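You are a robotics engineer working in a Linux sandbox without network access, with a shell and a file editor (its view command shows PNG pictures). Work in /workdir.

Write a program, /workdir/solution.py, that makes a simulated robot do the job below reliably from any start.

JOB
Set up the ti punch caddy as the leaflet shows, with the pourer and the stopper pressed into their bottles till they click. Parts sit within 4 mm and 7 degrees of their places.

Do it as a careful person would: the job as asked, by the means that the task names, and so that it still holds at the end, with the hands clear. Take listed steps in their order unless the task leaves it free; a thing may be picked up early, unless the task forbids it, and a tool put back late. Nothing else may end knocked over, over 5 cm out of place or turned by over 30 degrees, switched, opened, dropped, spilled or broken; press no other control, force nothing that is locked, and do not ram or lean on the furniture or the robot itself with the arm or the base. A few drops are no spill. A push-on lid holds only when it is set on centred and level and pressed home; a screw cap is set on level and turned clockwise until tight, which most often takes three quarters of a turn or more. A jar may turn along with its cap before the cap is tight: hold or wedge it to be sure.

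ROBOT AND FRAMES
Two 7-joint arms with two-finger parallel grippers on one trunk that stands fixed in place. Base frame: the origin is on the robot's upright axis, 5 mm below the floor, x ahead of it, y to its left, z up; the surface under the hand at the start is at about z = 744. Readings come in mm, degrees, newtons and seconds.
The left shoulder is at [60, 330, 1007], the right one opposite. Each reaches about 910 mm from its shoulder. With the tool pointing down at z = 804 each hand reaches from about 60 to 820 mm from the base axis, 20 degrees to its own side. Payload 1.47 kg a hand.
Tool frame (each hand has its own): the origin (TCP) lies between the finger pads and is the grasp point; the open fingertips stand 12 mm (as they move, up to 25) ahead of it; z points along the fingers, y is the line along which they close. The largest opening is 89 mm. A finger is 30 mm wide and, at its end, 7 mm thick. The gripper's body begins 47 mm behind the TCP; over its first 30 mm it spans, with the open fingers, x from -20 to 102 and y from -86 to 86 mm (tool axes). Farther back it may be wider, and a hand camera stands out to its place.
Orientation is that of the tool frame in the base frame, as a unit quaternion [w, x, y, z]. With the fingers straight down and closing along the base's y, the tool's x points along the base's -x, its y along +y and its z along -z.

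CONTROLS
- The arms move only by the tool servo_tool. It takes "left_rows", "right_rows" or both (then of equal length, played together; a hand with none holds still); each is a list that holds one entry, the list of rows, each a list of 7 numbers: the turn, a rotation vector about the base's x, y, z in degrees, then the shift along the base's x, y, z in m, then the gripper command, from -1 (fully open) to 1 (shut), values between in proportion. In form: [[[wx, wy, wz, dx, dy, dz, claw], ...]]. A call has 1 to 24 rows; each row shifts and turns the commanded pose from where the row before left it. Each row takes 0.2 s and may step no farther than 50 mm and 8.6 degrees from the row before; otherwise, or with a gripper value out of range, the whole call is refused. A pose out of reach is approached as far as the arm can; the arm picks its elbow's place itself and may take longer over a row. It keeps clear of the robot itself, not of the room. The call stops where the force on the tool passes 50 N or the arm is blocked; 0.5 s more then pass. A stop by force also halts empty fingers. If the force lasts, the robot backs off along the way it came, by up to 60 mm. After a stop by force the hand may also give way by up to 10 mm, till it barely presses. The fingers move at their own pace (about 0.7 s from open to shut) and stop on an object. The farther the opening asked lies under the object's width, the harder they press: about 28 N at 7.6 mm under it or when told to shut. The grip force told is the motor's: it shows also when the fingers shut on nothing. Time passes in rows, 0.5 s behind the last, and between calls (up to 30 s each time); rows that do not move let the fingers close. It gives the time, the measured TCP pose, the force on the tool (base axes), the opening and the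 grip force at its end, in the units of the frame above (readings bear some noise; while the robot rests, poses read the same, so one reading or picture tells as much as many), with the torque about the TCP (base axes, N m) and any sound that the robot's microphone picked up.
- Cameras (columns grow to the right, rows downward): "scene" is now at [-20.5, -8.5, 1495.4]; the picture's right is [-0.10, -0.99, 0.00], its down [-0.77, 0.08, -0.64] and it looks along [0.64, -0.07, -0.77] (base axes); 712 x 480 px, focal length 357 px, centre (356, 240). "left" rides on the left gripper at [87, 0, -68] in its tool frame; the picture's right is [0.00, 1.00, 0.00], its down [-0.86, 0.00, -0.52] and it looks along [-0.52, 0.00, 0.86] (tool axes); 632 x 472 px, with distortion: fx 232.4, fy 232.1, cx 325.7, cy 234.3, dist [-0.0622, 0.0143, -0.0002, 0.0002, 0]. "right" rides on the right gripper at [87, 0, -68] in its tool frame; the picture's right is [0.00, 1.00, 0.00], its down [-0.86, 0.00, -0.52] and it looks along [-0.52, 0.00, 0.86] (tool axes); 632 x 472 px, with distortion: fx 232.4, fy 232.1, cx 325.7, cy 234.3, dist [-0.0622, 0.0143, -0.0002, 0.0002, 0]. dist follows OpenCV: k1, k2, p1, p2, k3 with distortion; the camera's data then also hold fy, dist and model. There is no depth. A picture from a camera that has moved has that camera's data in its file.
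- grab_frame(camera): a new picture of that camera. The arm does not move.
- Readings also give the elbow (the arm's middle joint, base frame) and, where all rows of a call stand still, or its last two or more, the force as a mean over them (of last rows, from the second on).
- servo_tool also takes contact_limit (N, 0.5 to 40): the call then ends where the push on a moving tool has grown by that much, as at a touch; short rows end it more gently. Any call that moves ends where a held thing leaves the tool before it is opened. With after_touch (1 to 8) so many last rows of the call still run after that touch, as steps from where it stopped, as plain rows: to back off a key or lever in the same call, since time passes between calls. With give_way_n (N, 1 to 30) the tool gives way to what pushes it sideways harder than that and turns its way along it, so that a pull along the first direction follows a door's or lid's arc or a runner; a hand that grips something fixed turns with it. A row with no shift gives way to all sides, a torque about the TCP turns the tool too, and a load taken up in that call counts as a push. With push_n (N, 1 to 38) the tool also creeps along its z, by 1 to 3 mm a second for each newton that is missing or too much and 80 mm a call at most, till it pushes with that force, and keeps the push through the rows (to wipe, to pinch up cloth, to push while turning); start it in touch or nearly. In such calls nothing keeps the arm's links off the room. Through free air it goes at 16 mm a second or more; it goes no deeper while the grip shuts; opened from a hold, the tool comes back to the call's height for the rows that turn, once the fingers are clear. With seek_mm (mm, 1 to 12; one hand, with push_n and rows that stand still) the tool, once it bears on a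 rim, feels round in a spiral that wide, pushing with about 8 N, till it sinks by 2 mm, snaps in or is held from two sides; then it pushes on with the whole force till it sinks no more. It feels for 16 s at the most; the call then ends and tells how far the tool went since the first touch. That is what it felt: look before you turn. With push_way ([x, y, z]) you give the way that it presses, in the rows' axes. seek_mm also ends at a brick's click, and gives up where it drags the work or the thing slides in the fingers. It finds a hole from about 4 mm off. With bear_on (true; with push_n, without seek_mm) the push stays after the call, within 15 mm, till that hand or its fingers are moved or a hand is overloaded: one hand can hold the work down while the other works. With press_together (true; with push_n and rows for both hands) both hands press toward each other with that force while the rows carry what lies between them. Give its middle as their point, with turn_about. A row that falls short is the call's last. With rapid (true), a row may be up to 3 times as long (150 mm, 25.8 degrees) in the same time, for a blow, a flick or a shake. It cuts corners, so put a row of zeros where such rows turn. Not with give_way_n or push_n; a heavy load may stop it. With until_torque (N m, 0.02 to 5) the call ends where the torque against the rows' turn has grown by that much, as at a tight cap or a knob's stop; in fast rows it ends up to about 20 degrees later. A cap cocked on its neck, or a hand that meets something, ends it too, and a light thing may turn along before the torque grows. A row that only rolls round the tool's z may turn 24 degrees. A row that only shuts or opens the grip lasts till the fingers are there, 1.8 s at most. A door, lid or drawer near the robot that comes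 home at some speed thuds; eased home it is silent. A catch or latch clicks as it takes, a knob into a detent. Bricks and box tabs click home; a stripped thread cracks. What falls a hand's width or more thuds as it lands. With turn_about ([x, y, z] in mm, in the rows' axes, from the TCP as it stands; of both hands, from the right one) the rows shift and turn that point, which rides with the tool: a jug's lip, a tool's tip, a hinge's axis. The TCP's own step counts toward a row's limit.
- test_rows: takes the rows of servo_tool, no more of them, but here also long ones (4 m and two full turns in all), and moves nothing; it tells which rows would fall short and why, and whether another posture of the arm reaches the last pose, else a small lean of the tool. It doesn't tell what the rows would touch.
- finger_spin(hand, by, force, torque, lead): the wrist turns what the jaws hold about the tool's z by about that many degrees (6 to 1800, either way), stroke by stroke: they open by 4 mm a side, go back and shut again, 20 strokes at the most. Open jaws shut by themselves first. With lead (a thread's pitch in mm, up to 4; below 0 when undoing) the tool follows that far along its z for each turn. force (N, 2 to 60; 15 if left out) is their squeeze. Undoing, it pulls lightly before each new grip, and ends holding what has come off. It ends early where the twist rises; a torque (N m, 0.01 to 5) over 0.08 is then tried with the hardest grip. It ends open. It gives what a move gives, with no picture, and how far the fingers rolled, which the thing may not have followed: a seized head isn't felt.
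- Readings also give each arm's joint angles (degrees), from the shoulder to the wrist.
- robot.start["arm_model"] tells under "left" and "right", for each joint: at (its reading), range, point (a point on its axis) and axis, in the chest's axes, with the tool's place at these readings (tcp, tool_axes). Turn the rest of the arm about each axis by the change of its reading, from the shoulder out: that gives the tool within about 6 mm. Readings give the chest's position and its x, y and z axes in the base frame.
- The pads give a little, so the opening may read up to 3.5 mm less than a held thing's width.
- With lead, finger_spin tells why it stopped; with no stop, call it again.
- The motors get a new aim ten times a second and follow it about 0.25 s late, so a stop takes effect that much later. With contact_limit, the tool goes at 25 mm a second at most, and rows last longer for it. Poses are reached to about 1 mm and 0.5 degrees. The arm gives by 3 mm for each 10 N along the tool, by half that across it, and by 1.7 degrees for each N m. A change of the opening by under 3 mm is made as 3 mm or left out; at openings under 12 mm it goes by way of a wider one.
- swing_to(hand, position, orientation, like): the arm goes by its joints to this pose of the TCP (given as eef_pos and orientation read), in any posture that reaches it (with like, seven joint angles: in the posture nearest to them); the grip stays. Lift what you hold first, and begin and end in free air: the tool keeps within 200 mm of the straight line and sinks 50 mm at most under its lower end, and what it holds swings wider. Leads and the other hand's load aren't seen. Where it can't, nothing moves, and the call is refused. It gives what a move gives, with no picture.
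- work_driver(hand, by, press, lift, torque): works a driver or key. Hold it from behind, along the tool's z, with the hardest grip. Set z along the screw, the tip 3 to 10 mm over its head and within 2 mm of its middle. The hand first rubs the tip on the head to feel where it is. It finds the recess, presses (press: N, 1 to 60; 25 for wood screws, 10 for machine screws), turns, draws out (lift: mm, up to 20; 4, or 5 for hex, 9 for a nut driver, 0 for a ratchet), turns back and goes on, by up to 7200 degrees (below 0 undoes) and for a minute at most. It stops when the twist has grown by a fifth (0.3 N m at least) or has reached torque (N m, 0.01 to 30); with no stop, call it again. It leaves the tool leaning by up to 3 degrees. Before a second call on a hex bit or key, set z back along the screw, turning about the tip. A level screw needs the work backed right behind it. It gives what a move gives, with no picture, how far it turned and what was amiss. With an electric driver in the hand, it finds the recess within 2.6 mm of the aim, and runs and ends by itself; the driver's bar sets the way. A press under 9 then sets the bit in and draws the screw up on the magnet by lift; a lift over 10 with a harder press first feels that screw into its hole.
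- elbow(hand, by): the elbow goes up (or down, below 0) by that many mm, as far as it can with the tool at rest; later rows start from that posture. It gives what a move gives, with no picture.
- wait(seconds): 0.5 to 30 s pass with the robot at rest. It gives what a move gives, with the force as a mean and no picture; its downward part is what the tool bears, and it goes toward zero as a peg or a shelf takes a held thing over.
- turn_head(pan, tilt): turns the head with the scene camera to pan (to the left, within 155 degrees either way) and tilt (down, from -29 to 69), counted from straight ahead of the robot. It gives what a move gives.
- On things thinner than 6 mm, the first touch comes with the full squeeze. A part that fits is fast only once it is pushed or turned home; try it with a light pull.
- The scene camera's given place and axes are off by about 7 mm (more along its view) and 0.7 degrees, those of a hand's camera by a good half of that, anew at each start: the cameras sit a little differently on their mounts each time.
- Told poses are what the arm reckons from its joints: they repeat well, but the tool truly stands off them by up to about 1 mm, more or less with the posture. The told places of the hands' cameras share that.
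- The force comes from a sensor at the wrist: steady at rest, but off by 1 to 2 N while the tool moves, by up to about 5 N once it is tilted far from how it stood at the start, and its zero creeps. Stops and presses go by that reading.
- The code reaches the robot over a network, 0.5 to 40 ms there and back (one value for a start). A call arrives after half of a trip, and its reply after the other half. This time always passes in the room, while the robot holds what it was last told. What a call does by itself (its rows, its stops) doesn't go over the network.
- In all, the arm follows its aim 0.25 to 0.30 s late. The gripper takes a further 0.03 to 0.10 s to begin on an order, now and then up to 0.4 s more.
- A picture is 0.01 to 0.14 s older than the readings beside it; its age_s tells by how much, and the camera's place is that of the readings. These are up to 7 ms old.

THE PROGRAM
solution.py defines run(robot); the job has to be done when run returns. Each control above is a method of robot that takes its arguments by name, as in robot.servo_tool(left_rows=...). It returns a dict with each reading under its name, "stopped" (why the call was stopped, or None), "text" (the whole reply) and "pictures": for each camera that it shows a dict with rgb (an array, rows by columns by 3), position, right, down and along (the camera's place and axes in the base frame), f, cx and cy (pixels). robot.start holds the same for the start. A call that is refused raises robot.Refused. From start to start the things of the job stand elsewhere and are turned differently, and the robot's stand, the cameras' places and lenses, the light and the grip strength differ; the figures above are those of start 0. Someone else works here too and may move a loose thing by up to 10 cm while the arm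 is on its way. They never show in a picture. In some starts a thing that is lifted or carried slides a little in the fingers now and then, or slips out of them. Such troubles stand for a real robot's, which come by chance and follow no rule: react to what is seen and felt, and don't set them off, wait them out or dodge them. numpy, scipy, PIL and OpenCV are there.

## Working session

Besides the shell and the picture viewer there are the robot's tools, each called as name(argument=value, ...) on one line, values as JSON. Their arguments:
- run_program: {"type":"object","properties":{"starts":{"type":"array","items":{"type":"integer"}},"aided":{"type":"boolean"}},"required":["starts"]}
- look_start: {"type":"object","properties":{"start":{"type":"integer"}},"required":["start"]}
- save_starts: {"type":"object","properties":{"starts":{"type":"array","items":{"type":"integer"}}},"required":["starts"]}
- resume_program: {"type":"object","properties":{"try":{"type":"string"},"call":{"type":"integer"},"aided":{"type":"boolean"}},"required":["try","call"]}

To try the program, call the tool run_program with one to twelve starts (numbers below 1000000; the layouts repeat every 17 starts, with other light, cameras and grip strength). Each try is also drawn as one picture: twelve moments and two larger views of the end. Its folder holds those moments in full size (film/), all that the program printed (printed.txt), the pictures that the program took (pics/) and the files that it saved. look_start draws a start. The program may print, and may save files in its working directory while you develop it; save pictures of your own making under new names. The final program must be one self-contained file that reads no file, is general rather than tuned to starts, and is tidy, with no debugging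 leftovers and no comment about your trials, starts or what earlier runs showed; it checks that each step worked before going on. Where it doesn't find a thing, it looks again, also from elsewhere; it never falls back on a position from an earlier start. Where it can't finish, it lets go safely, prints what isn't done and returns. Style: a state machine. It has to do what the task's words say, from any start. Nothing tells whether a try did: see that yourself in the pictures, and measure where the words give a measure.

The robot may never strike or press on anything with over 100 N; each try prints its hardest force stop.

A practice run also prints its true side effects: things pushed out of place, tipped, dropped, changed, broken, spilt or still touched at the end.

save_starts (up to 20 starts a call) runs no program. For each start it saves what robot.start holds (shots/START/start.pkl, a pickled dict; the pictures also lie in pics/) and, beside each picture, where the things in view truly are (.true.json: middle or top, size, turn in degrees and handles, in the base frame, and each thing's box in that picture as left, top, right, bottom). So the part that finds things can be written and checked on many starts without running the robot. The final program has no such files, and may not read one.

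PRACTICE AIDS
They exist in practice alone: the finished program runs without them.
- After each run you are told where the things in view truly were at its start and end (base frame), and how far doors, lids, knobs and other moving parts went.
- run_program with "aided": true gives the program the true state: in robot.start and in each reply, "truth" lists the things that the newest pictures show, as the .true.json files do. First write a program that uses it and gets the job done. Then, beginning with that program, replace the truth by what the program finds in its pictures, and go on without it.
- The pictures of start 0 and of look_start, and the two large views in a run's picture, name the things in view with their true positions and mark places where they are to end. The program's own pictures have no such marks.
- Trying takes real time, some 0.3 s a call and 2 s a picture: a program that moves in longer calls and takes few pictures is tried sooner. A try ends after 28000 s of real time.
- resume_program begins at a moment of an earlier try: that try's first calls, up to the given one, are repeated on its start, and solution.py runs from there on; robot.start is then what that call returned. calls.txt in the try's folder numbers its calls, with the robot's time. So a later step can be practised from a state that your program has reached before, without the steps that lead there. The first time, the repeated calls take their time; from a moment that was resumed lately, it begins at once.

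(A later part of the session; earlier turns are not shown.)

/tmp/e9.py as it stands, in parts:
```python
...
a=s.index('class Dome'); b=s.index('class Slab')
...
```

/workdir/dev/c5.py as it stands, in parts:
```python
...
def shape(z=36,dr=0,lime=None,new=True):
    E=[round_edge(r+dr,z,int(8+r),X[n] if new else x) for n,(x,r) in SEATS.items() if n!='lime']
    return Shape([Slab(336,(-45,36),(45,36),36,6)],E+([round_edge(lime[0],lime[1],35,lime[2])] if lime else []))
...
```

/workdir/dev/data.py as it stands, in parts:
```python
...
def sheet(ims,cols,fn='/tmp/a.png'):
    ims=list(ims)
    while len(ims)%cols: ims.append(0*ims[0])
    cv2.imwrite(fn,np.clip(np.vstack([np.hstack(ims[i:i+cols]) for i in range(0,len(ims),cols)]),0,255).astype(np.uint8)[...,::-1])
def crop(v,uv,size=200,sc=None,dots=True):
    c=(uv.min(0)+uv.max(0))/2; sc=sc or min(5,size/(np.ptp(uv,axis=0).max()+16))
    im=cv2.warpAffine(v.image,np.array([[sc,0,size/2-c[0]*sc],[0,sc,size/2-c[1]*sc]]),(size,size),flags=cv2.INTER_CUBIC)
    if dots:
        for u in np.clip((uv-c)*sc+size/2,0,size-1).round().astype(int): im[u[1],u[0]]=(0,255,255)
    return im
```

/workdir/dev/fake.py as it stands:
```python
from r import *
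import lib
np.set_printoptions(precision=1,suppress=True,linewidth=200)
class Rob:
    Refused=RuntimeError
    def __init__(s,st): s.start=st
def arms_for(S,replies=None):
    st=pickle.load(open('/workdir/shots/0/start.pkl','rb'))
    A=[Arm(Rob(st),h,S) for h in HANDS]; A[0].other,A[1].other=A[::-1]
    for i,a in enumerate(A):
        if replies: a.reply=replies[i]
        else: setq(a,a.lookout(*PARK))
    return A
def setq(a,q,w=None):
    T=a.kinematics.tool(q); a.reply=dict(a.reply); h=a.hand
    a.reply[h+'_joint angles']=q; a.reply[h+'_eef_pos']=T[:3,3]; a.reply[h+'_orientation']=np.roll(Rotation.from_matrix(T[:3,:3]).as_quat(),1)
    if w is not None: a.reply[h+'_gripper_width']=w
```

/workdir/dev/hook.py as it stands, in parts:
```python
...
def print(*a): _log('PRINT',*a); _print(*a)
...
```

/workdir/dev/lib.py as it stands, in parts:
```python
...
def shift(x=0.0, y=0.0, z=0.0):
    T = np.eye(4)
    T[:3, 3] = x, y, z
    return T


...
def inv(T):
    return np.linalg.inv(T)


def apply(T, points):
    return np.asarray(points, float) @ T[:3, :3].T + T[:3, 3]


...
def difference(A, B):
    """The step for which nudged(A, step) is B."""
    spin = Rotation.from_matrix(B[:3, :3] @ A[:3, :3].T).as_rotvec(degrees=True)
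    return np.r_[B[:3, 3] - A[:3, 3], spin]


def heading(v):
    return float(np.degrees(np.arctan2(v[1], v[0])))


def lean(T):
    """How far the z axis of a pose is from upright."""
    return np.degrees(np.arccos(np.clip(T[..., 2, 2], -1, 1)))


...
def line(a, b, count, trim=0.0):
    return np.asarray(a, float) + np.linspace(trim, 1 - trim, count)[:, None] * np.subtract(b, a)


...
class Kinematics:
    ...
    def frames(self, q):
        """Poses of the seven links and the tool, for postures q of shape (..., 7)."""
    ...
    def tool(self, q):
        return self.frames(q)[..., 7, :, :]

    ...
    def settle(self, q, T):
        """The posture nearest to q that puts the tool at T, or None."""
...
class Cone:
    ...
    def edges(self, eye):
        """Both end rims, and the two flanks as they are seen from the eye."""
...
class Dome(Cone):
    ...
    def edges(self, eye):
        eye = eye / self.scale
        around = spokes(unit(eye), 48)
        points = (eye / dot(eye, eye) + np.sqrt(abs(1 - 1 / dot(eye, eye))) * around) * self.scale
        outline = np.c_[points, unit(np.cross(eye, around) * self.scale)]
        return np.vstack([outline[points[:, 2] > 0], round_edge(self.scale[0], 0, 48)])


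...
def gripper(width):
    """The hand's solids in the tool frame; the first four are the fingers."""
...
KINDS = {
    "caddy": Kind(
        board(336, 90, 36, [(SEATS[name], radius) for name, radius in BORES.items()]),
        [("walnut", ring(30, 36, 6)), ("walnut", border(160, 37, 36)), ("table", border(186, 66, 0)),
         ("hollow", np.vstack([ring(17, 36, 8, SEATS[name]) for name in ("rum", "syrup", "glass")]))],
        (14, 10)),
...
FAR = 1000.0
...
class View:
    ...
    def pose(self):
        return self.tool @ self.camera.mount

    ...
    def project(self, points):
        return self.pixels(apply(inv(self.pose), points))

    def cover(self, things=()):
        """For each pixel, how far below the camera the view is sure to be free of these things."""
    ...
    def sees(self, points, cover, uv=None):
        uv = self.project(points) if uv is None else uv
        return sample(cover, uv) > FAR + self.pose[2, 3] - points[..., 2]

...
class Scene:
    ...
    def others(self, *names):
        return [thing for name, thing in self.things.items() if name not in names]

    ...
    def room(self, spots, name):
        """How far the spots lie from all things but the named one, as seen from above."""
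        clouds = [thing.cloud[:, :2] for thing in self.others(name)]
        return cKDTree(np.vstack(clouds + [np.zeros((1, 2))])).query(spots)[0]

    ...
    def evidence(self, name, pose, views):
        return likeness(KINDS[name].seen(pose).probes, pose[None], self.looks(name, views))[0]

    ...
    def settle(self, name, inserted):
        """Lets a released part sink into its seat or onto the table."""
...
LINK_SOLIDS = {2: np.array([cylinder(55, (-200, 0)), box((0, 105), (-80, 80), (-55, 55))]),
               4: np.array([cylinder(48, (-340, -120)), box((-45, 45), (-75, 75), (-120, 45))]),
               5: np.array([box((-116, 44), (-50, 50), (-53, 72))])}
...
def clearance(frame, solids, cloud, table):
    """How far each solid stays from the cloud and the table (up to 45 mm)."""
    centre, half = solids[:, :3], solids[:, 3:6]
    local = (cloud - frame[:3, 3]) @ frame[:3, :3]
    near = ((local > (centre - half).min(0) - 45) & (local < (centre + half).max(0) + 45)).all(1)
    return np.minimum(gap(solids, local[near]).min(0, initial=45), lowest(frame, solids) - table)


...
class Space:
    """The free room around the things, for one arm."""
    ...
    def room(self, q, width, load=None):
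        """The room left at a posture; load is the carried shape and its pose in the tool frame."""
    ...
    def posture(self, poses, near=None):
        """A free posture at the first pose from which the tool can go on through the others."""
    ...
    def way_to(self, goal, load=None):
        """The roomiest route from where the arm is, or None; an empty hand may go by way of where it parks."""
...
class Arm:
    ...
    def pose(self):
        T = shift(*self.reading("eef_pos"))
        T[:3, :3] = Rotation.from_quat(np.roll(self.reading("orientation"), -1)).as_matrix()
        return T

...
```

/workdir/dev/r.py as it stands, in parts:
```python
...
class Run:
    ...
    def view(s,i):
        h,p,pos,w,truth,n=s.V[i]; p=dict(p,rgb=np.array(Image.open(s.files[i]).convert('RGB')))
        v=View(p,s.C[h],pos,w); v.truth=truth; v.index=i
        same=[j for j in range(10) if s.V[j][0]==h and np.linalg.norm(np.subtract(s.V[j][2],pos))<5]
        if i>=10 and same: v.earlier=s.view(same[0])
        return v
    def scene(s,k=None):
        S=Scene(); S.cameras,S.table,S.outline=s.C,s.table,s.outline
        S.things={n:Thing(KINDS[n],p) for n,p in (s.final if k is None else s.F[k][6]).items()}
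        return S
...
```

```bash
cd /workdir && grep -n "PRINT\|  plan" runs/055_start14/log.txt | sed -n '/practice stopper/,$p' | cut -c1-170; n=$(grep -n "does not show in its seat" runs/055_start14/log.txt | cut -d: -f1); m=$(head -$n runs/055_start14/log.txt | grep -n "REACH stopper" | tail -1 | cut -d: -f1); sed -n "$m,${n}p" runs/055_start14/log.txt | grep -v "swing\|test" | sed -e 's/stopped in row [0-9]* ([a-z]* hand): the force on the tool changed by as much as was asked.*got/TOUCH/; s/  */ /g; s/,//g' | cut -c1-170 | head -60
```

```text
1053:[596 856s] PRINT carry: practice stopper [592.   2. 837.] 73
1177:[645 939s]   plan stopper left cost 7.0 w 12 -37/32 > -176/-34 [629.3 -56.5 756.1] [546.3 300.  758.4]
1211:[669 983s]   plan stopper left cost 0.6 w 23.6 1/0 > 39/-90 [554.7 299.1 754.1] [715.4   8.9 884. ]
1425:[867 1207s] PRINT inspect: the stopper does not show in its seat
1513:[915 1291s] PRINT plan: no way found to set the stopper
1640:[964 1381s] PRINT plan: no way found to set the stopper
1728:[1013 1474s]   plan stopper left cost 0.6 w 23.6 108/0 > 39/-90 [909.8  80.3 754.2] [715.2   9.2 884. ]
1732:[1015 1484s] PRINT Not done: the stopper is not in its seat; the lime is not in its seat; the glass is not in its seat; the stick is not in its seat.
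1733:[1015 1484s] PRINT time 1484 calls 1015 pics 150 cpu 982
[669 983s] REACH stopper
[670 985s] servo l [0. 0. 0.] p [596.4 303.0 828.1] f [-0.2 -0.3 -1.2] w 40.0 g 0 
[673 988s] fit 590 stopper [103] d [ 0.8 0.3 -0.1 -0. 0. 0.9] met 0.58 ev 0.87 TRUE-err [-3.9 -0.6 0.2] yaw 58 tilt 90/66
[673 988s] fit 591 stopper [103] d [ 0.9 -0.1 -0. -0. 0. -1.6] met 0.55 ev 0.86 TRUE-err [-3.9 -0.6 0.2] yaw 58 tilt 90/66
[673 988s] fit 592 stopper [103] d [ 0.8 0.7 -0.1 0. 0. 3.7] met 0.58 ev 0.88 TRUE-err [-4. -0.6 0.2] yaw 57 tilt 90/66
[673 988s] fit 593 stopper [103] d [ 0.9 0.3 -0. -0. 0. 0.8] met 0.56 ev 0.87 TRUE-err [-3.9 -0.7 0. ] yaw 57 tilt 90/66
[673 988s] fit 594 stopper [103] d [ 2.4 -0.8 -0. -0. -0. 8.1] met 0.73 ev 0.77 TRUE-err [ 0.5 -0.4 0.2] yaw -122 tilt 90/66
[673 988s] find stopper True {'nearby': True 'rival': np.float64(0.7264705882352941)}
[673 988s] GRASP stopper
[674 990s] servo l [ 5.4 0.6 -20. ] p [546.3 299.3 804.5] f [-0.1 0.2 -0.9] w 40.0 g 0 
[675 992s] servo l [ 0. 0. -35.] {'contact_limit': 4} p [546.2 299.1 769.4] f [-0.3 0.0 -1.1] w 40.0 g 0 
[676 993s] servo l [0. 0. 0.] p [546.1 299.1 769.4] f [-0.3 0.0 -0.9] w 23.0 g 28 
[676 993s] LIFT stopper
[677 995s] servo l [ 0.1 0.1 61.8] p [545.9 299.4 831.1] f [0.0 0.1 -1.2] w 23.0 g 28 
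[679 996s] fit 595 stopper [104] d [-0.2 -0.4 0.1 0. -0. -0. ] met 0.68 ev 0.94 TRUE-err [ 0.1 -0.4 0. ] yaw -35 tilt 90/66
[679 996s] fit 596 stopper [104] d [-0.6 -0.4 2.8 -0. -0. -0. ] met 0.71 ev 0.94 TRUE-err [-0.3 -0.4 -0.3] yaw -34 tilt 90/66
[679 996s] fit 597 stopper [104] d [-0.1 -0.1 1.4 -0. 0. -0. ] met 0.26 ev 0.17 TRUE-err [ 0.2 -0.1 -6.7] yaw -30 tilt 90/66
[679 996s] fit 598 stopper [104] d [-0.1 -0.1 0.8 -0. 0. 0. ] met 0.43 ev 0.09 TRUE-err [ 0.2 -0.1 -12.3] yaw -30 tilt 90/66
[679 996s] fit 599 stopper [104] d [ 0. 0. -0.9 0. -0. 0. ] met 0.23 ev 0.01 TRUE-err [ 0.4 0. -18.9] yaw -32 tilt 90/66
[679 996s] fit 600 stopper [104] d [-0.1 0. 0.8 0. -0. 0. ] met 0.23 ev 0.01 TRUE-err [ 0.3 0. -22.2] yaw -32 tilt 90/66
[679 996s] CARRY stopper
[682 1002s] INSERT stopper
[684 1003s] fit 601 stopper [105] d [-0.2 0.3 -0.1 0. -0. 0. ] met 0.63 ev 0.29 TRUE-err [-0.5 0.5 0.3] yaw 37 tilt 0/23
[684 1003s] fit 602 stopper [105] d [ 0. 0.3 1.5 0. 0. -0. ] met 0.64 ev 0.50 TRUE-err [-0.2 0.5 -1.1] yaw 37 tilt 0/23
[684 1003s] fit 603 stopper [105] d [-0. 0.1 -0.4 0. -0. -0. ] met 0.21 ev 0.08 TRUE-err [-0.3 0.4 -8. ] yaw 37 tilt 0/23
[684 1003s] fit 604 stopper [105] d [-0. 0. -0.4 0. 0. -0. ] met 0.08 ev 0.01 TRUE-err [ -0.2 0.2 -12.9] yaw 37 tilt 0/23
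[684 1003s] fit 605 stopper [105] d [-0.1 0.1 0.6 0. 0. -0. ] met 0.14 ev 0.01 TRUE-err [ -0.3 0.3 -16.9] yaw 37 tilt 0/23
[684 1003s] fit 606 stopper [105] d [ 0.6 -0.3 -1.2 -0. -0. 0. ] met 0.35 ev 0.01 TRUE-err [ 0.3 -0.1 -23.8] yaw 37 tilt 0/23
[684 1003s] fit 607 syrup [105] d [-0.2 0.3 -0. -0. -0. -0. ] met 0.44 ev 0.45 TRUE-err [ 0.2 0.4 -2.5] yaw -3 tilt 0/0
[685 1005s] servo l [ -0.5 -0.2 -21. ] p [704.0 -0.2 918.5] f [0.5 1.0 0.5] w 23.0 g 28 
[686 1006s] servo l [ 0. -0. -18.5] {'contact_limit': 3} p [703.7 -0.3 914.6] f [0.2 1.3 1.0] w 23.0 g 28 TOUCH
[687 1007s] servo l [ 0.2 -0.2 -14.4] {'contact_limit': 4} p [703.9 -0.5 914.5] f [0.2 1.2 1.2] w 23.0 g 28 TOUCH
[688 1008s] servo l [-0. -0. 4.2] p [703.8 -0.4 918.5] f [0.5 1.3 0.5] w 23.0 g 28 
[689 1009s] servo l [1.6 1.3 0. ] p [705.8 0.6 918.8] f [0.6 1.0 0.6] w 23.0 g 27 
[690 1010s] servo l [ -0. 0. -18.5] {'contact_limit': 3} p [705.8 0.3 915.5] f [0.2 0.9 1.3] w 23.0 g 28 TOUCH
[691 1012s] servo l [ -0.3 0.5 -15.3] {'contact_limit': 4} p [705.5 0.3 915.3] f [0.6 1.3 1.3] w 23.0 g 28 TOUCH
[692 1012s] servo l [0. 0.5 3.4] p [705.0 1.1 917.9] f [0.7 1.3 0.4] w 23.0 g 28 
[693 1013s] servo l [-3.3 -2.6 0. ] p [701.8 -1.7 918.3] f [0.9 1.1 0.7] w 23.0 g 28 
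[694 1014s] servo l [ 0. 0. -18.5] {'contact_limit': 3} p [701.7 -1.3 913.3] f [0.6 1.2 1.0] w 23.0 g 28 TOUCH
[695 1016s] servo l [ 0.5 -0.5 -13.1] {'contact_limit': 4} p [701.8 -1.6 913.4] f [0.4 0.9 0.7] w 23.0 g 28 TOUCH
[696 1016s] servo l [ 0.4 -0.2 5.3] p [702.8 -1.0 918.3] f [0.4 1.2 0.6] w 23.0 g 28 
[697 1017s] servo l [3.6 0.6 0. ] p [706.3 -0.8 918.7] f [0.6 1.2 0.5] w 23.0 g 27 
[698 1018s] servo l [ -0. -0. -18.5] {'contact_limit': 3} p [706.3 -1.0 915.6] f [0.3 1.2 1.1] w 23.0 g 28 TOUCH
[699 1020s] servo l [ -0.5 -0.3 -15.4] {'contact_limit': 4} p [706.3 -1.0 915.5] f [0.3 1.4 1.3] w 23.0 g 28 TOUCH
[700 1020s] servo l [-0.5 -0.3 3.2] p [705.2 -1.6 918.3] f [0.5 1.1 0.3] w 23.0 g 28 
[701 1021s] servo l [-1.6 -1.3 0. ] p [704.0 -1.9 918.5] f [0.6 0.9 0.2] w 23.0 g 28 
[702 1022s] servo l [ -0. -0. -18.5] {'contact_limit': 3} p [703.5 -2.5 914.5] f [0.2 1.5 1.1] w 23.0 g 28 TOUCH
[703 1024s] servo l [ 0.7 -0.1 -14.3] {'contact_limit': 4} p [703.7 -2.6 914.2] f [0.2 1.4 1.2] w 23.0 g 28 TOUCH
[704 1024s] servo l [0.5 0. 4.5] p [704.0 -2.5 918.5] f [0.6 1.3 0.2] w 23.0 g 28 
[705 1025s] servo l [-0.6 4.1 0. ] p [704.4 1.2 918.4] f [0.8 1.1 0.5] w 23.0 g 28 
[706 1026s] servo l [ 0. 0. -18.5] {'contact_limit': 3} p [704.3 0.9 915.2] f [0.3 0.8 0.9] w 23.0 g 28 TOUCH
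[707 1028s] servo l [ -0.7 0.6 -15. ] {'contact_limit': 4} p [704.2 1.2 915.1] f [0.3 0.6 1.2] w 23.0 g 28 TOUCH
[708 1028s] servo l [-0.6 0.3 3.6] p [702.8 2.0 918.1] f [0.6 1.0 0.4] w 23.0 g 27 
[709 1029s] servo l [-1.6 -1.3 -0. ] p [701.4 0.5 917.5] f [0.5 1.4 0.7] w 23.0 g 28 
[710 1031s] servo l [ 0. 0. -18.5] {'contact_limit': 3} p [701.5 -0.2 914.1] f [0.6 1.0 1.2] w 23.0 g 28 TOUCH
[711 1032s] servo l [ 0.4 0.4 -13.9] {'contact_limit': 4} p [702.0 0.3 913.9] f [0.5 0.7 1.2] w 23.0 g 28 TOUCH
[712 1033s] servo l [-0.1 -0.1 4.8] p [702.1 0.4 918.3] f [0.5 1.4 0.0] w 23.0 g 28 
[713 1033s] servo l [ 5.5 -0.2 0. ] p [706.8 -0.2 918.7] f [-0.1 1.1 0.8] w 23.0 g 28 
[714 1035s] servo l [ -0. -0. -18.5] {'contact_limit': 3} p [707.6 0.2 915.9] f [0.2 1.4 1.3] w 23.0 g 28 TOUCH
[715 1036s] servo l [ -0.1 -0.2 -15.7] {'contact_limit': 4} p [707.1 0.1 915.7] f [0.3 1.5 1.4] w 23.0 g 28 TOUCH
```

```bash
cd /workdir/dev && python3 - <<'E'
from r import *
R=Run('055_start16'); last=None
for i,v in enumerate(R.V):
    t=v[4].get('leaflet')
    if t and (t['centre'],t['yaw'])!=last: print(i,v[5],t['centre'],t['yaw'],'prev seen',prev if last else None); last=(t['centre'],t['yaw'])
    if t: prev=v[5]
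E
```

```text
1 10 [447.0, 67.0, 873.0] 96.0 prev seen None
193 1168 [420.0, 56.0, 873.0] 88.0 prev seen 1164
```

```bash
cd /workdir && F='s/stopped in row [0-9]* ([a-z]* hand): the force on the tool changed by as much as was asked.*got/TOUCH/; s/  */ /g; s/,//g'; sed -n "1165,1211p" runs/055_start14/log.txt | grep -v "swing\|test\|fit.* \(lime\|stick\|glass\|pourer\|rum\)" | sed -e "$F" | cut -c1-150; echo; awk -F'[[ ]' '$2>=1135 && $2<=1172' runs/055_start16/log.txt | grep -v " fit " | sed -e "$F" | cut -c1-170
```

```text
[645 939s] CHOOSE pourer
[645 939s] PLAN stopper
[645 939s] plan stopper left cost 7.0 w 12 -37/32 > -176/-34 [629.3 -56.5 756.1] [546.3 300. 758.4]
[645 939s] REACH stopper
[646 952s] servo l [0. 0. 0.] p [736.5 147.0 912.6] f [0.1 0.3 -0.7] w 28.5 g 0 
[650 959s] servo l [ 87.4 -109.2 -121.4] p [596.3 -31.3 831.2] f [0.0 0.4 -0.5] w 28.5 g 0 
[652 960s] fit 580 stopper [99] d [-0.5 -0.5 0.1 -0. -0. -0. ] met 1.00 ev 0.05 
[652 960s] fit 581 stopper [99] d [-0.5 -0.5 0.1 -0. -0. -0. ] met 1.00 ev 0.05 
[652 960s] fit 582 stopper [99] d [-0.5 -0.5 0.1 -0. -0. -0. ] met 1.00 ev 0.05 
[652 960s] fit 583 stopper [99] d [-0.2 -0.3 0.1 -0. 0. -0. ] met 1.00 ev 0.05 
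[652 960s] GRASP stopper
[653 961s] servo l [ 10.7 -5.3 -16.1] p [607.4 -36.7 814.9] f [-0.2 0.0 -0.2] w 28.5 g 0 
[654 963s] servo l [ 13.6 -11.9 -29.9] {'contact_limit': 4} p [621.2 -47.8 786.1] f [0.0 0.2 -0.6] w 28.5 g 0 
[655 964s] servo l [0. 0. 0.] p [621.2 -47.6 786.1] f [-0.1 0.2 -0.5] w 12.2 g 28 
[655 964s] LIFT stopper
[656 967s] servo l [ 1.1 1.4 63. ] p [622.2 -46.3 848.9] f [-0.3 0.4 -1.0] w 12.2 g 28 
[658 968s] fit 584 stopper [100] d [-0. -0.3 -0. -0. -0. -0. ] met 0.92 ev 0.05 TRUE-err [ 0. -0.5 -1.3] yaw -80 tilt 180/178
[658 968s] CARRY stopper
[660 974s] LAY stopper
[662 975s] fit 585 stopper [101] d [-0. -0.7 0.2 -0. 0. 0. ] met 0.92 ev 0.07 TRUE-err [-1.8 -0.5 -1.1] yaw -125 tilt 115/116
[663 977s] servo l [ -0.6 -0.2 -55.8] p [566.5 300.4 787.8] f [0.0 -0.1 -1.5] w 12.2 g 29 
[664 979s] servo l [-0. 0. -8.] {'contact_limit': 3} p [567.0 300.3 782.5] f [-0.2 -0.2 -0.8] w 12.2 g 27 TOUCH
[664 979s] RELEASE stopper
[665 980s] servo l [0. 0. 0.] p [567.0 300.3 782.4] f [-0.2 -0.2 -1.2] w 28.2 g 0 
[666 981s] servo l [ 8.2 0.6 12.4] p [574.3 301.3 794.6] f [-0.2 -0.1 -1.4] w 28.2 g 0 
[667 982s] servo l [21. 1.9 33.1] p [596.6 303.0 827.9] f [-0.3 -0.2 -1.1] w 28.2 g 0 
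[669 983s] fit 586 stopper [102] d [ 8.5 -0.1 -0.2 -0. 0. 0.5] met 0.85 ev 0.73 TRUE-err [-4.8 -0.9 0.1] yaw 57 tilt 90/66
[669 983s] fit 587 stopper [102] d [ 8.5 -0.5 -0.2 -0. 0. -2.4] met 0.82 ev 0.72 TRUE-err [-4.7 -0.9 0.1] yaw 57 tilt 90/66
[669 983s] fit 588 stopper [102] d [ 8.6 0.2 -0.1 0. 0. 3.7] met 0.85 ev 0.72 TRUE-err [-4.7 -0.9 0.1] yaw 57 tilt 90/66
[669 983s] fit 589 stopper [102] d [ 8.5 -0.1 -0.2 -0. 0. 0.5] met 0.85 ev 0.73 TRUE-err [-4.8 -0.9 0.1] yaw 57 tilt 90/66
[669 983s] PLAN stopper
[669 983s] plan stopper left cost 0.6 w 23.6 1/0 > 39/-90 [554.7 299.1 754.1] [715.4 8.9 884. ]

[1135 1706s] servo l [-0.4 -0.2 62.1] p [590.3 183.8 833.3] f [-0.2 -0.1 0.7] w 7.1 g 28 
[1137 1707s] CARRY stick
[1138 1709s] swing l 1.0 p [651.8 16.2 831.8] f [-0.1 -0.3 0.7] w 7.1 g 28 
[1138 1709s] LAY stick
[1141 1713s] servo l [ -0. 0.3 -56.4] p [651.9 16.8 776.0] f [-0.2 -0.2 0.6] w 7.1 g 28 
[1142 1715s] servo l [ 0. -0. -8.] {'contact_limit': 3} p [652.6 16.4 770.1] f [-0.5 0.1 1.3] w 7.1 g 28 TOUCH
[1142 1715s] RELEASE stick
[1143 1716s] servo l [0. 0. 0.] p [651.7 17.2 770.2] f [0.0 -0.1 0.5] w 22.9 g 0 
[1144 1718s] servo l [-0.1 0.3 15.1] p [651.6 17.2 784.8] f [-0.1 -0.1 0.5] w 22.9 g 0 
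[1145 1719s] servo l [ 1.2 -0.8 39.6] p [653.1 15.0 824.5] f [-0.3 0.1 0.4] w 22.9 g 0 
[1147 1720s] find stick False {'nearby': True 'rival': np.float64(0.8342276422764229)}
[1147 1720s] PLAN stick
[1147 1720s] plan stick left cost 1.2 w 7 -30/12 > -32/-75 [753. -41.9 744.5] [703.3 181.6 747.5]
[1147 1720s] REACH stick
[1148 1724s] servo l [0. 0. 0.] p [653.3 15.1 824.5] f [-0.1 -0.1 0.6] w 22.9 g 0 
[1149 1725s] swing l 2.0 p [617.9 37.3 825.0] f [-0.1 0.0 0.7] w 22.9 g 0 
[1151 1726s] find stick True {'nearby': True 'rival': np.float64(0.5758373205741627)}
[1151 1726s] PLAN stick
[1151 1726s] plan stick right cost 6.3 w 7 -30/0 > 15/0 [673. 4.2 744.6] [ 371.3 -283.8 744.6]
[1151 1726s] REACH stick
[1152 1740s] swing l 1.0 p [469.3 294.7 1038.6] f [-0.1 0.0 0.7] w 22.9 g 0 
[1153 1741s] swing l 1.0 p [420.2 380.0 1109.3] f [0.0 0.1 0.1] w 22.9 g 0 
[1154 1743s] servo r [0. 0. 0.] p [420.2 -379.9 1110.2] f [1.5 1.5 -0.6] w 22.9 g 0 
[1155 1745s] swing r 4.0 p [584.6 -156.2 937.7] f [1.0 1.0 -0.1] w 22.9 g 0 
[1156 1747s] swing r 0.0 p [694.5 -8.3 821.8] f [0.4 1.5 0.7] w 22.9 g 0 
[1158 1748s] find stick False {'nearby': True 'rival': np.float64(0.7736559139784946)}
[1158 1748s] GRASP stick
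[1159 1752s] servo r [ 0.9 -0.5 -19.8] p [695.0 -9.0 802.5] f [0.3 0.9 1.2] w 22.9 g 0 
[1160 1754s] servo r [ 0. -0. -35.] {'contact_limit': 4} p [695.0 -8.9 767.5] f [1.0 1.1 0.9] w 22.9 g 0 
[1161 1755s] servo r [0. 0. 0.] p [695.0 -9.0 767.5] f [1.0 1.0 0.8] w 7.1 g 28 
[1161 1755s] LIFT stick
[1162 1757s] servo r [-0.4 -0.2 62.5] p [695.1 -9.1 829.4] f [0.7 1.0 1.0] w 7.1 g 28 
[1164 1758s] CARRY stick
[1165 1761s] swing r 1.0 p [634.8 -63.7 831.0] f [0.8 1.3 0.9] w 7.1 g 27 
[1166 1763s] swing r 2.0 p [395.3 -277.5 835.6] f [1.1 0.8 0.8] w 7.1 g 28 
[1166 1763s] LAY stick
[1169 1768s] servo r [ -0.2 0. -55.8] p [395.0 -277.5 779.3] f [0.4 0.9 0.7] w 7.1 g 28 
[1170 1769s] servo r [ 0. -0. -8.] {'contact_limit': 3} p [394.9 -277.6 771.8] f [0.5 1.3 0.8] w 7.1 g 28 
[1170 1769s] RELEASE stick
[1171 1770s] servo r [0. 0. 0.] p [394.9 -277.5 771.8] f [0.6 1.0 0.7] w 22.9 g 0 
[1172 1771s] servo r [-0.3 0. 15. ] p [395.2 -277.9 786.6] f [0.5 1.6 0.6] w 23.1 g 0 
```

```bash
cd /workdir/dev && export OMP_NUM_THREADS=1 OPENBLAS_NUM_THREADS=1 && python3 - <<'E'
from r import *
np.set_printoptions(precision=1,suppress=True,linewidth=200)
R=Run('055_start16'); last=None
for k,f in enumerate(R.F):
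    P=f[6].get('leaflet')
    if P is not None and (last is None or np.abs(difference(last,P)).max()>1.5): print(k,f[0],f[2][-1],R.V[f[2][-1]][5],P[:3,3],round(heading(P[:,0]),1)); last=P
sheet([cv2.resize(R.view(i).image,None,fx=.8,fy=.8) for i in (191,192,193)],3)
E
grep "leaflet" ../runs/055_start16/log.txt | tail -14 | cut -c1-170
```

```text
3 block 9 34 [448.9  67.1 739.4] 95.9
904 block 182 1103 [447.9  67.6 741.1] 95.9
1292 block 204 1208 [420.4  56.4 739.4] 88.3
[715 1030s]   fit 604 leaflet [107, 108, 109] d [ 0.2  0.4  0.5  0.  -0.  -0. ] met 0.83 ev 0.91 TRUE-err [ 1.4  0.4 -1.1] yaw -0 tilt 0/0
[715 1030s]   fit 605 leaflet [107, 108, 109] d [-0.3  0.7  0.8  0.  -0.  -0. ] met 0.90 ev 0.91 TRUE-err [ 0.9  0.7 -0.1] yaw -0 tilt 0/0
[848 1245s]   fit 760 leaflet [133, 134, 135] d [ 0.  -0.1  0.9  0.  -0.  -0. ] met 0.91 ev 0.91 TRUE-err [ 0.9  0.6 -0.6] yaw -0 tilt 0/0
[848 1245s]   fit 761 leaflet [133, 134, 135] d [ 0.2  0.   0.6  0.  -0.  -0. ] met 0.91 ev 0.91 TRUE-err [1.1 0.7 0.5] yaw -0 tilt 0/0
[977 1430s]   fit 821 leaflet [157, 158, 159] d [-0.  -0.1  0.9  0.  -0.  -0. ] met 0.91 ev 0.91 TRUE-err [ 0.9  0.4 -0.7] yaw -0 tilt 0/0
[977 1430s]   fit 822 leaflet [157, 158, 159] d [ 0.1 -0.1  0.7  0.  -0.  -0. ] met 0.91 ev 0.91 TRUE-err [1.  0.5 0.1] yaw -0 tilt 0/0
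[1103 1631s]   fit 902 leaflet [180, 181, 182] d [ 0.   0.3  0.8  0.  -0.  -0. ] met 0.87 ev 0.91 TRUE-err [ 0.9  0.7 -0.8] yaw -0 tilt 0/0
[1103 1631s]   fit 903 leaflet [180, 181, 182] d [ 0.   0.2  0.8  0.  -0.  -0. ] met 0.90 ev 0.91 TRUE-err [0.9 0.6 0.1] yaw -0 tilt 0/0
[1208 1812s]   fit 1289 leaflet [202, 203, 204] d [-1.9 -6.1 -0.1 -0.   0.   0. ] met 0.31 ev 0.75 TRUE-err [26.   5.5 -1.7] yaw 8 tilt 0/0
[1208 1812s]   fit 1290 leaflet [202, 203, 204] d [-2.4 -6.6 -0.1 -0.   0.   0. ] met 0.30 ev 0.75 TRUE-err [25.6  5.1 -0. ] yaw 8 tilt 0/0
[1208 1812s]   fit 1291 leaflet [202, 203, 204] d [-2.1  5.   0.  -0.  -0.   0.3] met 0.80 ev 0.91 TRUE-err [ 0.4  0.4 -1.6] yaw 0 tilt 0/0
[1208 1812s]   find leaflet True {'nearby': True, 'rival': np.float64(0.45695443645083933)}
[1327 2015s]   fit 1689 leaflet [223, 224, 225] d [-0.5  0.2  0.7 -0.  -0.  -0. ] met 0.86 ev 0.90 TRUE-err [-0.1  0.6 -0.9] yaw 0 tilt 0/0
[1327 2015s]   fit 1690 leaflet [223, 224, 225] d [-0.5  0.2  0.7 -0.  -0.  -0. ] met 0.86 ev 0.90 TRUE-err [-0.1  0.6 -0.9] yaw 0 tilt 0/0
```

View /tmp/a.png

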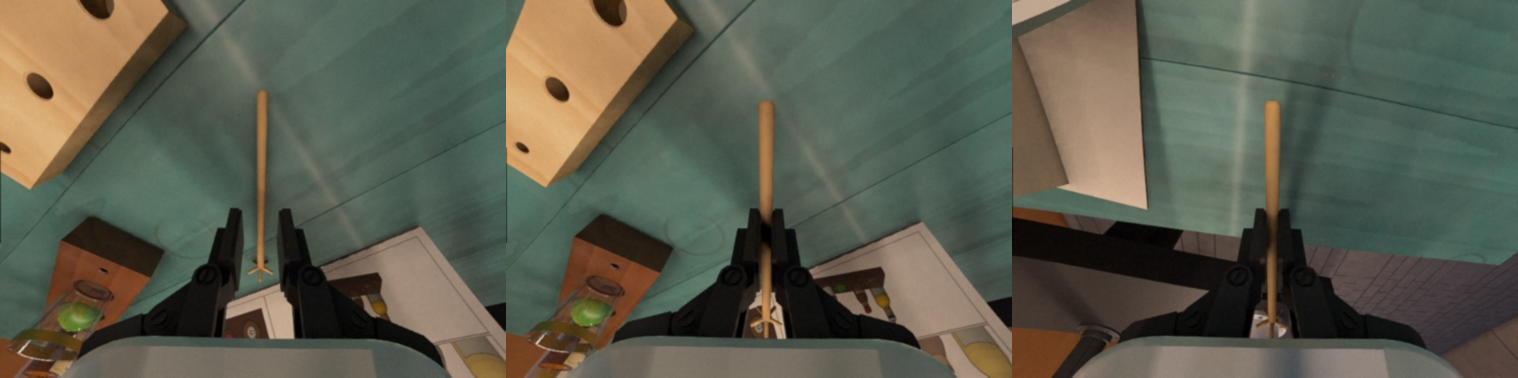

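View /workdir/runs/055_start16/film.png

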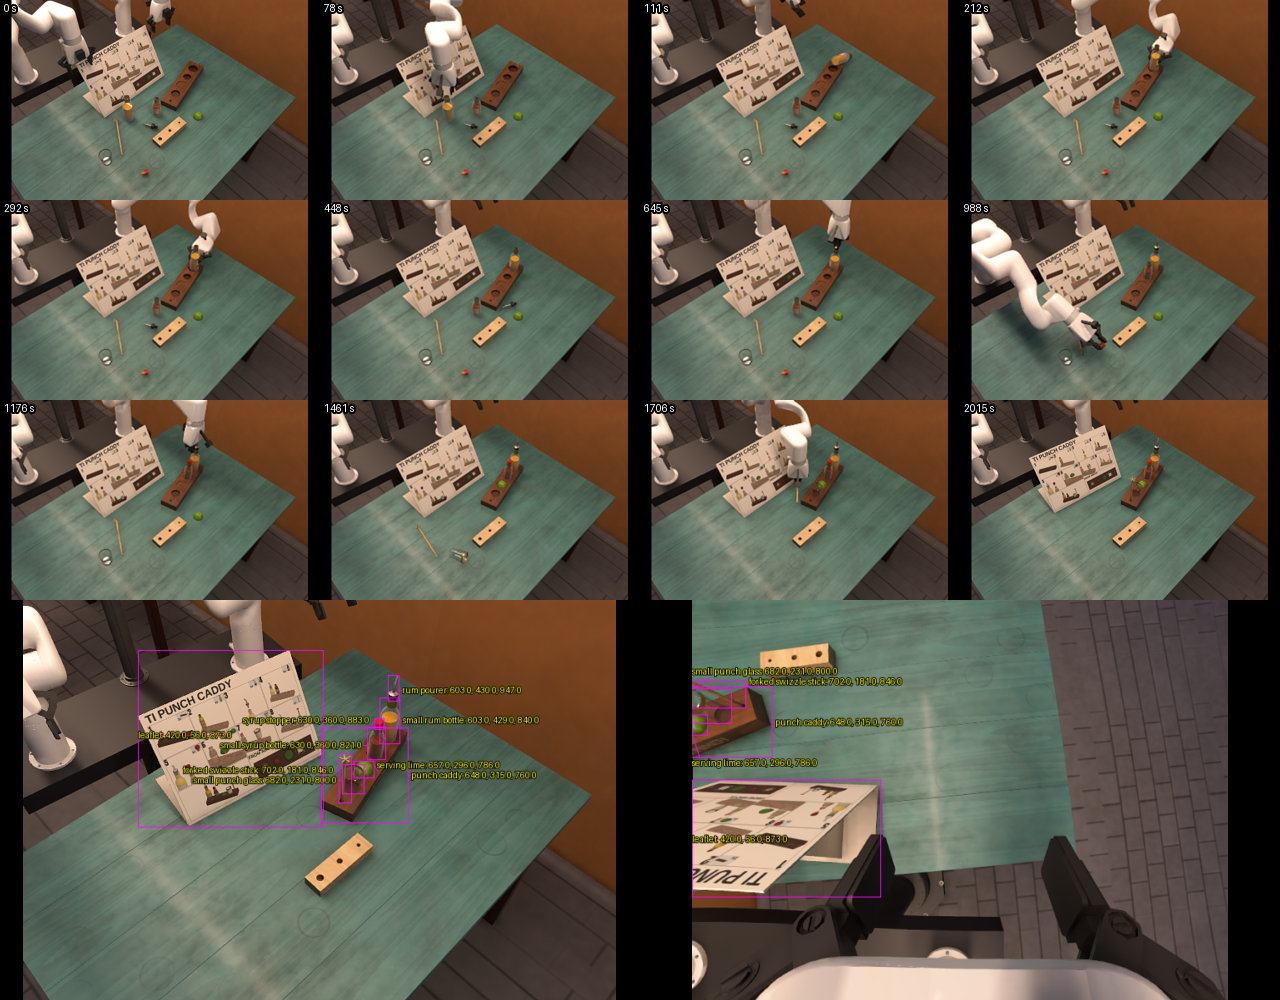

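```bash
cd /workdir/dev && export OMP_NUM_THREADS=1 OPENBLAS_NUM_THREADS=1 && grep "^\[116[48]" ../runs/055_start16/log.txt | cut -c1-150 | head -5; cat > lf.py <<'E'
from fake import *
R=Run('055_start16')
k=[k for k,f in enumerate(R.F) if f[2]==[192]][0]
S=R.scene(k); arms=arms_for(S); a=arms[1]; kin=a.kinematics
T0=R.view(192).tool; T1=R.view(193).tool
sp=Space(S,a,['stick'])
q0=sp.posture([R.view(191).tool,shift(z=-62)@T0,T0]); q0=kin.settle(q0,T0); setq(a,q0,7.1)
q1=sp.posture([T1,shift(z=-62)@T1,T1],q0)
load=(KINDS['stick'].shape,inv(T0)@S.things['stick'].pose)
W=sp.way_to(q1,load); print(q0); 
for q in W: print(q,kin.tool(q)[:3,3])
L=S.things['leaflet'].cloud
for q in line(W[-2] if len(W)>1 else q0,W[-1],13):
    T=kin.tool(q); F=kin.frames(q)
    print(T[:3,3],lean(T).round(),'hand',clearance(T,gripper(7),L,-FAR).min().round(),'links',[clearance(F[k],s,L,-FAR).min().round().item() for k,s in LINK_SOLIDS.items()],'load',clearance(T@load[1],load[0].solids,L,-FAR).min().round(),'room',sp.room(q,7,load).round())
E
python3 lf.py; ls /workdir/runs/055_start16/film
```

```text
[1164 1758s]   fit 1172 stick [192] d [-0.1 -0.2 -0.   0.   0.  -0. ] met 0.42 ev 0.32 TRUE-err [ 80.1 -46.9   2.1] yaw 96 tilt 87/87
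[1164 1758s]   fit 1173 stick [192] d [-0.1 -0.2 -0.   0.   0.  -0. ] met 0.42 ev 0.32 TRUE-err [ 80.1 -46.9   2.1] yaw 19 tilt 87/87
[1164 1758s]   fit 1174 stick [192] d [-0.1 -0.2 -0.   0.   0.  -0. ] met 0.43 ev 0.32 TRUE-err [ 80.1 -46.9   2.1] yaw 168 tilt 87/87
[1164 1758s]   fit 1175 stick [192] d [-0.1 -0.2 -0.   0.   0.  -0. ] met 0.42 ev 0.32 TRUE-err [ 80.1 -46.9   2.1] yaw 11 tilt 87/87
[1164 1758s]   fit 1176 stick [192] d [-0.1 -0.2 -0.   0.   0.  -0. ] met 0.42 ev 0.32 TRUE-err [ 80.1 -46.9   2.1] yaw 176 tilt 87/87
[27.2 62.5 -0.8 43.5  0.6 73.8 57. ]
[31.6 39.9 -6.4 83.6 -2.3 56.4 48.5] [635.1 -62.9 830.5]
[ 36.1 -13.3 -28.2 153.7 -10.   38.4   1.3] [ 395.1 -277.4  835.5]
[635.1 -62.9 830.5] 174.0 hand 45.0 links [45.0, 45.0, 45.0] load 45.0 room 33.0
[626.4 -87.3 841. ] 173.0 hand 45.0 links [45.0, 45.0, 45.0] load 45.0 room 33.0
[ 615.7 -112.   850.3] 172.0 hand 45.0 links [45.0, 45.0, 45.0] load 45.0 room 33.0
[ 602.7 -136.5  858.1] 171.0 hand 45.0 links [45.0, 45.0, 45.0] load 45.0 room 33.0
[ 587.5 -160.5  864.1] 171.0 hand 45.0 links [45.0, 45.0, 35.0] load 45.0 room 23.0
[ 570.1 -183.4  868.1] 171.0 hand 45.0 links [45.0, 45.0, 30.0] load 45.0 room 18.0
[ 550.5 -204.8  869.9] 171.0 hand 45.0 links [45.0, 42.0, 39.0] load 45.0 room 27.0
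[ 528.8 -224.2  869.5] 172.0 hand 33.0 links [45.0, 35.0, 45.0] load 45.0 room 23.0
[ 505.2 -241.2  866.7] 173.0 hand 37.0 links [45.0, 45.0, 45.0] load 45.0 room 32.0
[ 479.9 -255.3  861.8] 174.0 hand 45.0 links [45.0, 45.0, 45.0] load 45.0 room 33.0
[ 452.9 -266.3  854.8] 176.0 hand 45.0 links [45.0, 45.0, 45.0] load 45.0 room 33.0
[ 424.6 -273.7  845.9] 178.0 hand 45.0 links [45.0, 45.0, 45.0] load 45.0 room 33.0
[ 395.1 -277.4  835.5] 180.0 hand 45.0 links [45.0, 45.0, 45.0] load 45.0 room 33.0
00_0s.png
01_78s.png
02_111s.png
03_212s.png
04_292s.png
05_448s.png
06_645s.png
07_988s.png
08_1176s.png
09_1461s.png
10_1706s.png
11_2015s.png
```

```bash
cd /workdir/dev && export OMP_NUM_THREADS=1 OPENBLAS_NUM_THREADS=1 && awk -F'[[ ]' '$2>=1103 && $2<=1160' ../runs/055_start16/log.txt | grep "stick" | sed 's/  */ /g; s/,//g; s/TRUE-err/E/' | awk '{k=$1 $3; if (c[k]++<4 || $3!="fit") print}' | cut -c1-140; python3 r.py 055_start16:v188,v189,v190,v191
```

```text
[1103 1631s] fit 911 stick [180 181 182] d [-1.1 -0. 0.1 -0. 0. -0. ] met 0.16 ev 0.21 E [89.4 7.1 89.6] yaw -96 tilt 4/87
[1103 1631s] fit 912 stick [180 181 182] d [-1.5 0. 0.3 -0. 0.1 0. ] met 0.15 ev 0.22 E [89. 7.2 89.8] yaw -96 tilt 4/87
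[1103 1631s] fit 913 stick [180 181 182] d [-1.3 -0.2 0.4 -0.2 -0. 0. ] met 0.15 ev 0.22 E [89.1 7.3 89.9] yaw -96 tilt 4/87
[1103 1631s] fit 914 stick [180 181 182] d [ 1. 1.9 -0.5 0.8 -0.5 0. ] met 0.18 ev 0.17 E [92.2 9.2 89.1] yaw -96 tilt 3/87
[1103 1631s] find stick True {}
[1103 1631s] CHOOSE stick
[1122 1677s] PLAN stick
[1122 1677s] plan stick left cost 4.2 w 7 141/-3 > 150/-3 [687.8 105.9 744.6] [759.5 -45.9 744.6]
[1122 1677s] REACH stick
[1131 1699s] fit 1011 stick [186] d [-2.7 0.7 -0. 0. 0. 0.1] met 0.79 ev 0.79 E [-1.9 1.9 2.3] yaw -86 tilt 87/87
[1131 1699s] fit 1012 stick [186] d [-8. -1.6 -0. 0. 0. -3. ] met 0.80 ev 0.69 E [-4.1 3.5 2.3] yaw -86 tilt 87/87
[1131 1699s] fit 1013 stick [186] d [ 0.7 3.8 -0. 0. 0. 3. ] met 0.81 ev 0.79 E [-1.6 1.5 2.3] yaw -86 tilt 87/87
[1131 1699s] fit 1014 stick [186] d [-0.5 2.1 -0.1 0. -0. 1.6] met 0.77 ev 0.74 E [-1.3 1.4 1.1] yaw 0 tilt 87/87
[1131 1699s] GRASP stick
[1134 1704s] LIFT stick
[1137 1707s] fit 1018 stick [187] d [-0.2 -0.2 -0.2 0.1 -0. -0.1] met 0.88 ev 0.60 E [-1.1 1.4 2.3] yaw -76 tilt 86/87
[1137 1707s] CARRY stick
[1138 1709s] LAY stick
[1140 1710s] fit 1019 stick [188] d [-0. -0. -0. -0.3 0.2 -0. ] met 0.73 ev 0.60 E [-1.5 1.5 2.5] yaw -81 tilt 87/87
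[1140 1710s] fit 1020 stick [188] d [-0. -0.1 -0. -3.6 2.1 0.2] met 0.75 ev 0.60 E [-1.5 1.5 2.4] yaw -154 tilt 87/87
[1140 1710s] fit 1021 stick [188] d [ 0. -0.1 -0. -0.3 0.2 -0. ] met 0.72 ev 0.60 E [-1.5 1.4 2.4] yaw -10 tilt 87/87
[1140 1710s] fit 1022 stick [188] d [-0. 0. 0. 4.5 -2.6 -0.2] met 0.67 ev 0.60 E [-1.6 1.4 2.5] yaw -170 tilt 87/87
[1142 1715s] RELEASE stick
[1147 1720s] fit 1031 stick [189] d [-7. 4.1 -0.2 -0. -0. -0.2] met 0.56 ev 0.61 E [-7.4 5.7 2.1] yaw -86 tilt 87/87
[1147 1720s] fit 1032 stick [189] d [-9.1 -0.3 -0.2 -0. -0. -3.1] met 0.54 ev 0.61 E [-7.2 5.5 2.1] yaw -86 tilt 87/87
[1147 1720s] fit 1033 stick [189] d [-0.6 6.2 -0.1 -0. -0. 2.9] met 0.55 ev 0.72 E [-3.7 3.6 2.2] yaw -86 tilt 87/87
[1147 1720s] fit 1034 stick [189] d [-5.9 6.5 -0.3 -0. -0. 1.3] met 0.76 ev 0.69 E [-7.6 6.1 0.9] yaw 0 tilt 87/87
[1147 1720s] find stick False {'nearby': True 'rival': np.float64(0.8342276422764229)}
[1147 1720s] PLAN stick
[1147 1720s] plan stick left cost 1.2 w 7 -30/12 > -32/-75 [753. -41.9 744.5] [703.3 181.6 747.5]
[1147 1720s] REACH stick
[1151 1726s] fit 1078 stick [190] d [ 0.1 -0.4 -0. -0. -0. 0. ] met 0.43 ev 0.37 E [-7.5 5.6 1.2] yaw 0 tilt 87/87
[1151 1726s] fit 1079 stick [190] d [-6.6 -2.1 -0.2 -0. -0. -2.9] met 0.42 ev 0.37 E [-11.9 8.1 1. ] yaw 0 tilt 87/87
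[1151 1726s] fit 1080 stick [190] d [-2.1 6.6 -0.2 -0. -0. 3. ] met 0.40 ev 0.37 E [-12.3 8.5 1. ] yaw 0 tilt 87/87
[1151 1726s] fit 1081 stick [190] d [ 0. -4.2 -0. -0. -0. -2. ] met 0.44 ev 0.61 E [-6. 4.6 2.3] yaw -86 tilt 87/87
[1151 1726s] find stick True {'nearby': True 'rival': np.float64(0.5758373205741627)}
[1151 1726s] PLAN stick
[1151 1726s] plan stick right cost 6.3 w 7 -30/0 > 15/0 [673. 4.2 744.6] [ 371.3 -283.8 744.6]
[1151 1726s] REACH stick
[1158 1748s] fit 1125 stick [191] d [-2.4 1.8 -0. 0. 0. -0.6] met 0.61 ev 0.36 E [ 76.8 -44.4 2.3] yaw 93 tilt 87/87
[1158 1748s] fit 1126 stick [191] d [ 3.2 3.9 -0.1 0. 0. -3.6] met 0.62 ev 0.36 E [ 80.2 -46.4 2.2] yaw 93 tilt 87/87
[1158 1748s] fit 1127 stick [191] d [ 3.7 -7.4 -0.1 0. 0. 2.3] met 0.56 ev 0.35 E [ 85.4 -49.6 2.2] yaw 93 tilt 87/87
[1158 1748s] fit 1128 stick [191] d [-2.2 -1.9 -0.1 0. 0. 1.4] met 0.66 ev 0.36 E [ 78.7 -45.3 1.1] yaw -180 tilt 87/87
[1158 1748s] find stick False {'nearby': True 'rival': np.float64(0.7736559139784946)}
[1158 1748s] GRASP stick
```

View /tmp/a.png

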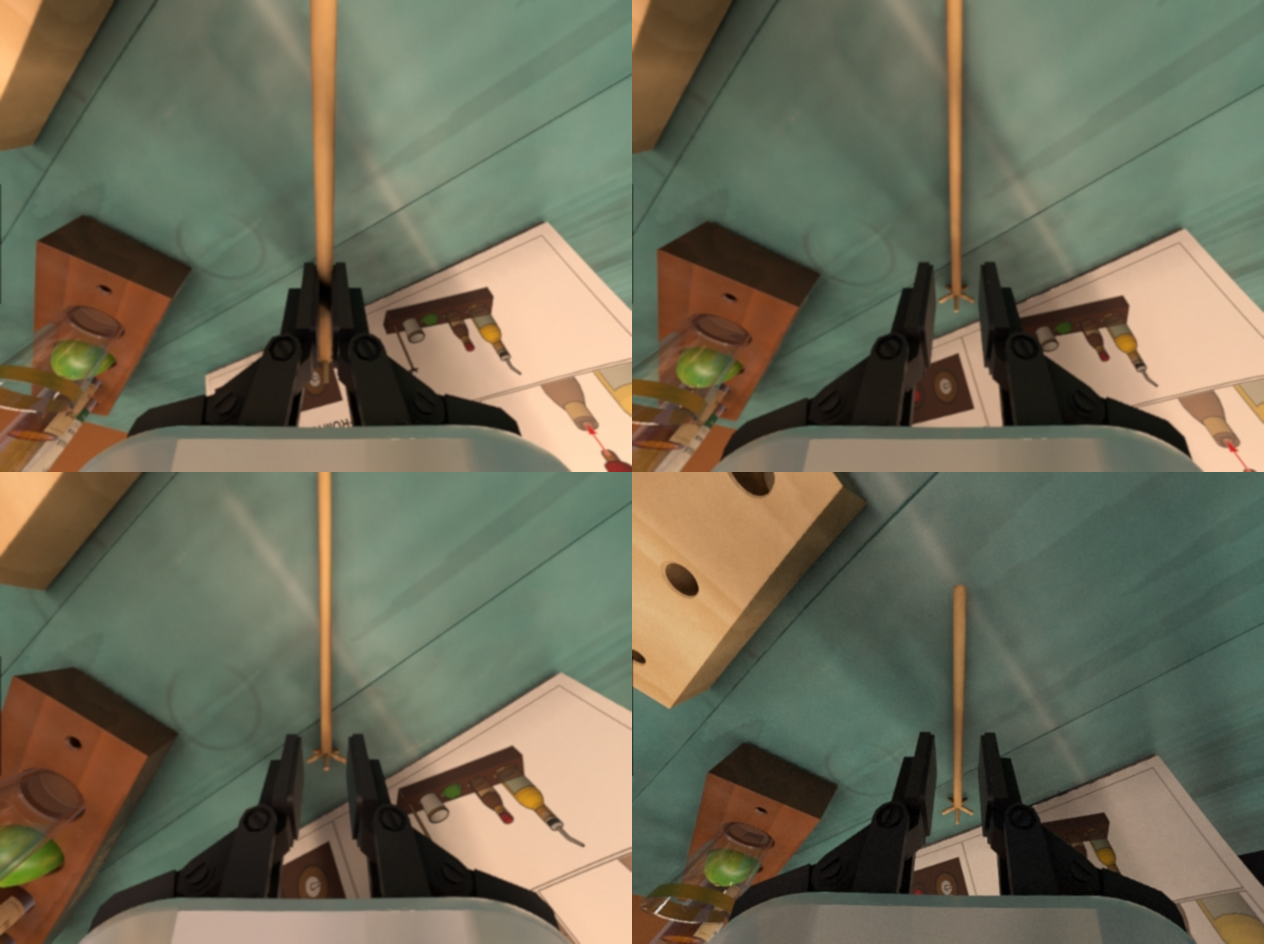

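```bash
cd /workdir/dev && export OMP_NUM_THREADS=1 OPENBLAS_NUM_THREADS=1 && python3 - <<'E'
from fake import *
R=Run('055_start16'); ims=[]
for k in (1031,1034,1078,1081):
    name,p0,vi,a,kw,res,_=R.F[k]; v=R.view(vi[0]); P=res[0]; S=R.scene(k)
    e=KINDS[name].shape.edges(apply(inv(P),v.pose[:3,3])); W=apply(P,e[:,:3]); ok=v.sees(W,v.cover(S.others(name))); print(k,len(e),ok.sum(),(ok&(e[:,2]>183)).sum(),res[1])
    ims.append(crop(v,v.project(W[ok&(e[:,2]>150)]),360,sc=6))
sheet(ims,4)
for k in range(1078,1125):
    f=R.F[k]; print(k,f[5][0][:3,3],round(heading(f[5][0][:,2])),round(f[5][1],2),round(float(R.scene(k).evidence('stick',f[1],[R.view(190)])),2)) if f[5][1]>.55 else 0
E
```

```text
1031 225 219 112 0.5555555555555556
1034 248 246 138 0.7642276422764228
1078 230 206 114 0.4258373205741627
1081 219 195 105 0.4416243654822335
1095 [642.3  24.1 744.8] -31 0.59 0.74
1100 [639.8  25.4 744.6] -31 0.56 0.74
1105 [668.6   8.2 744.8] -31 0.62 0.74
1110 [673.    4.2 744.6] -30 0.68 0.74
```

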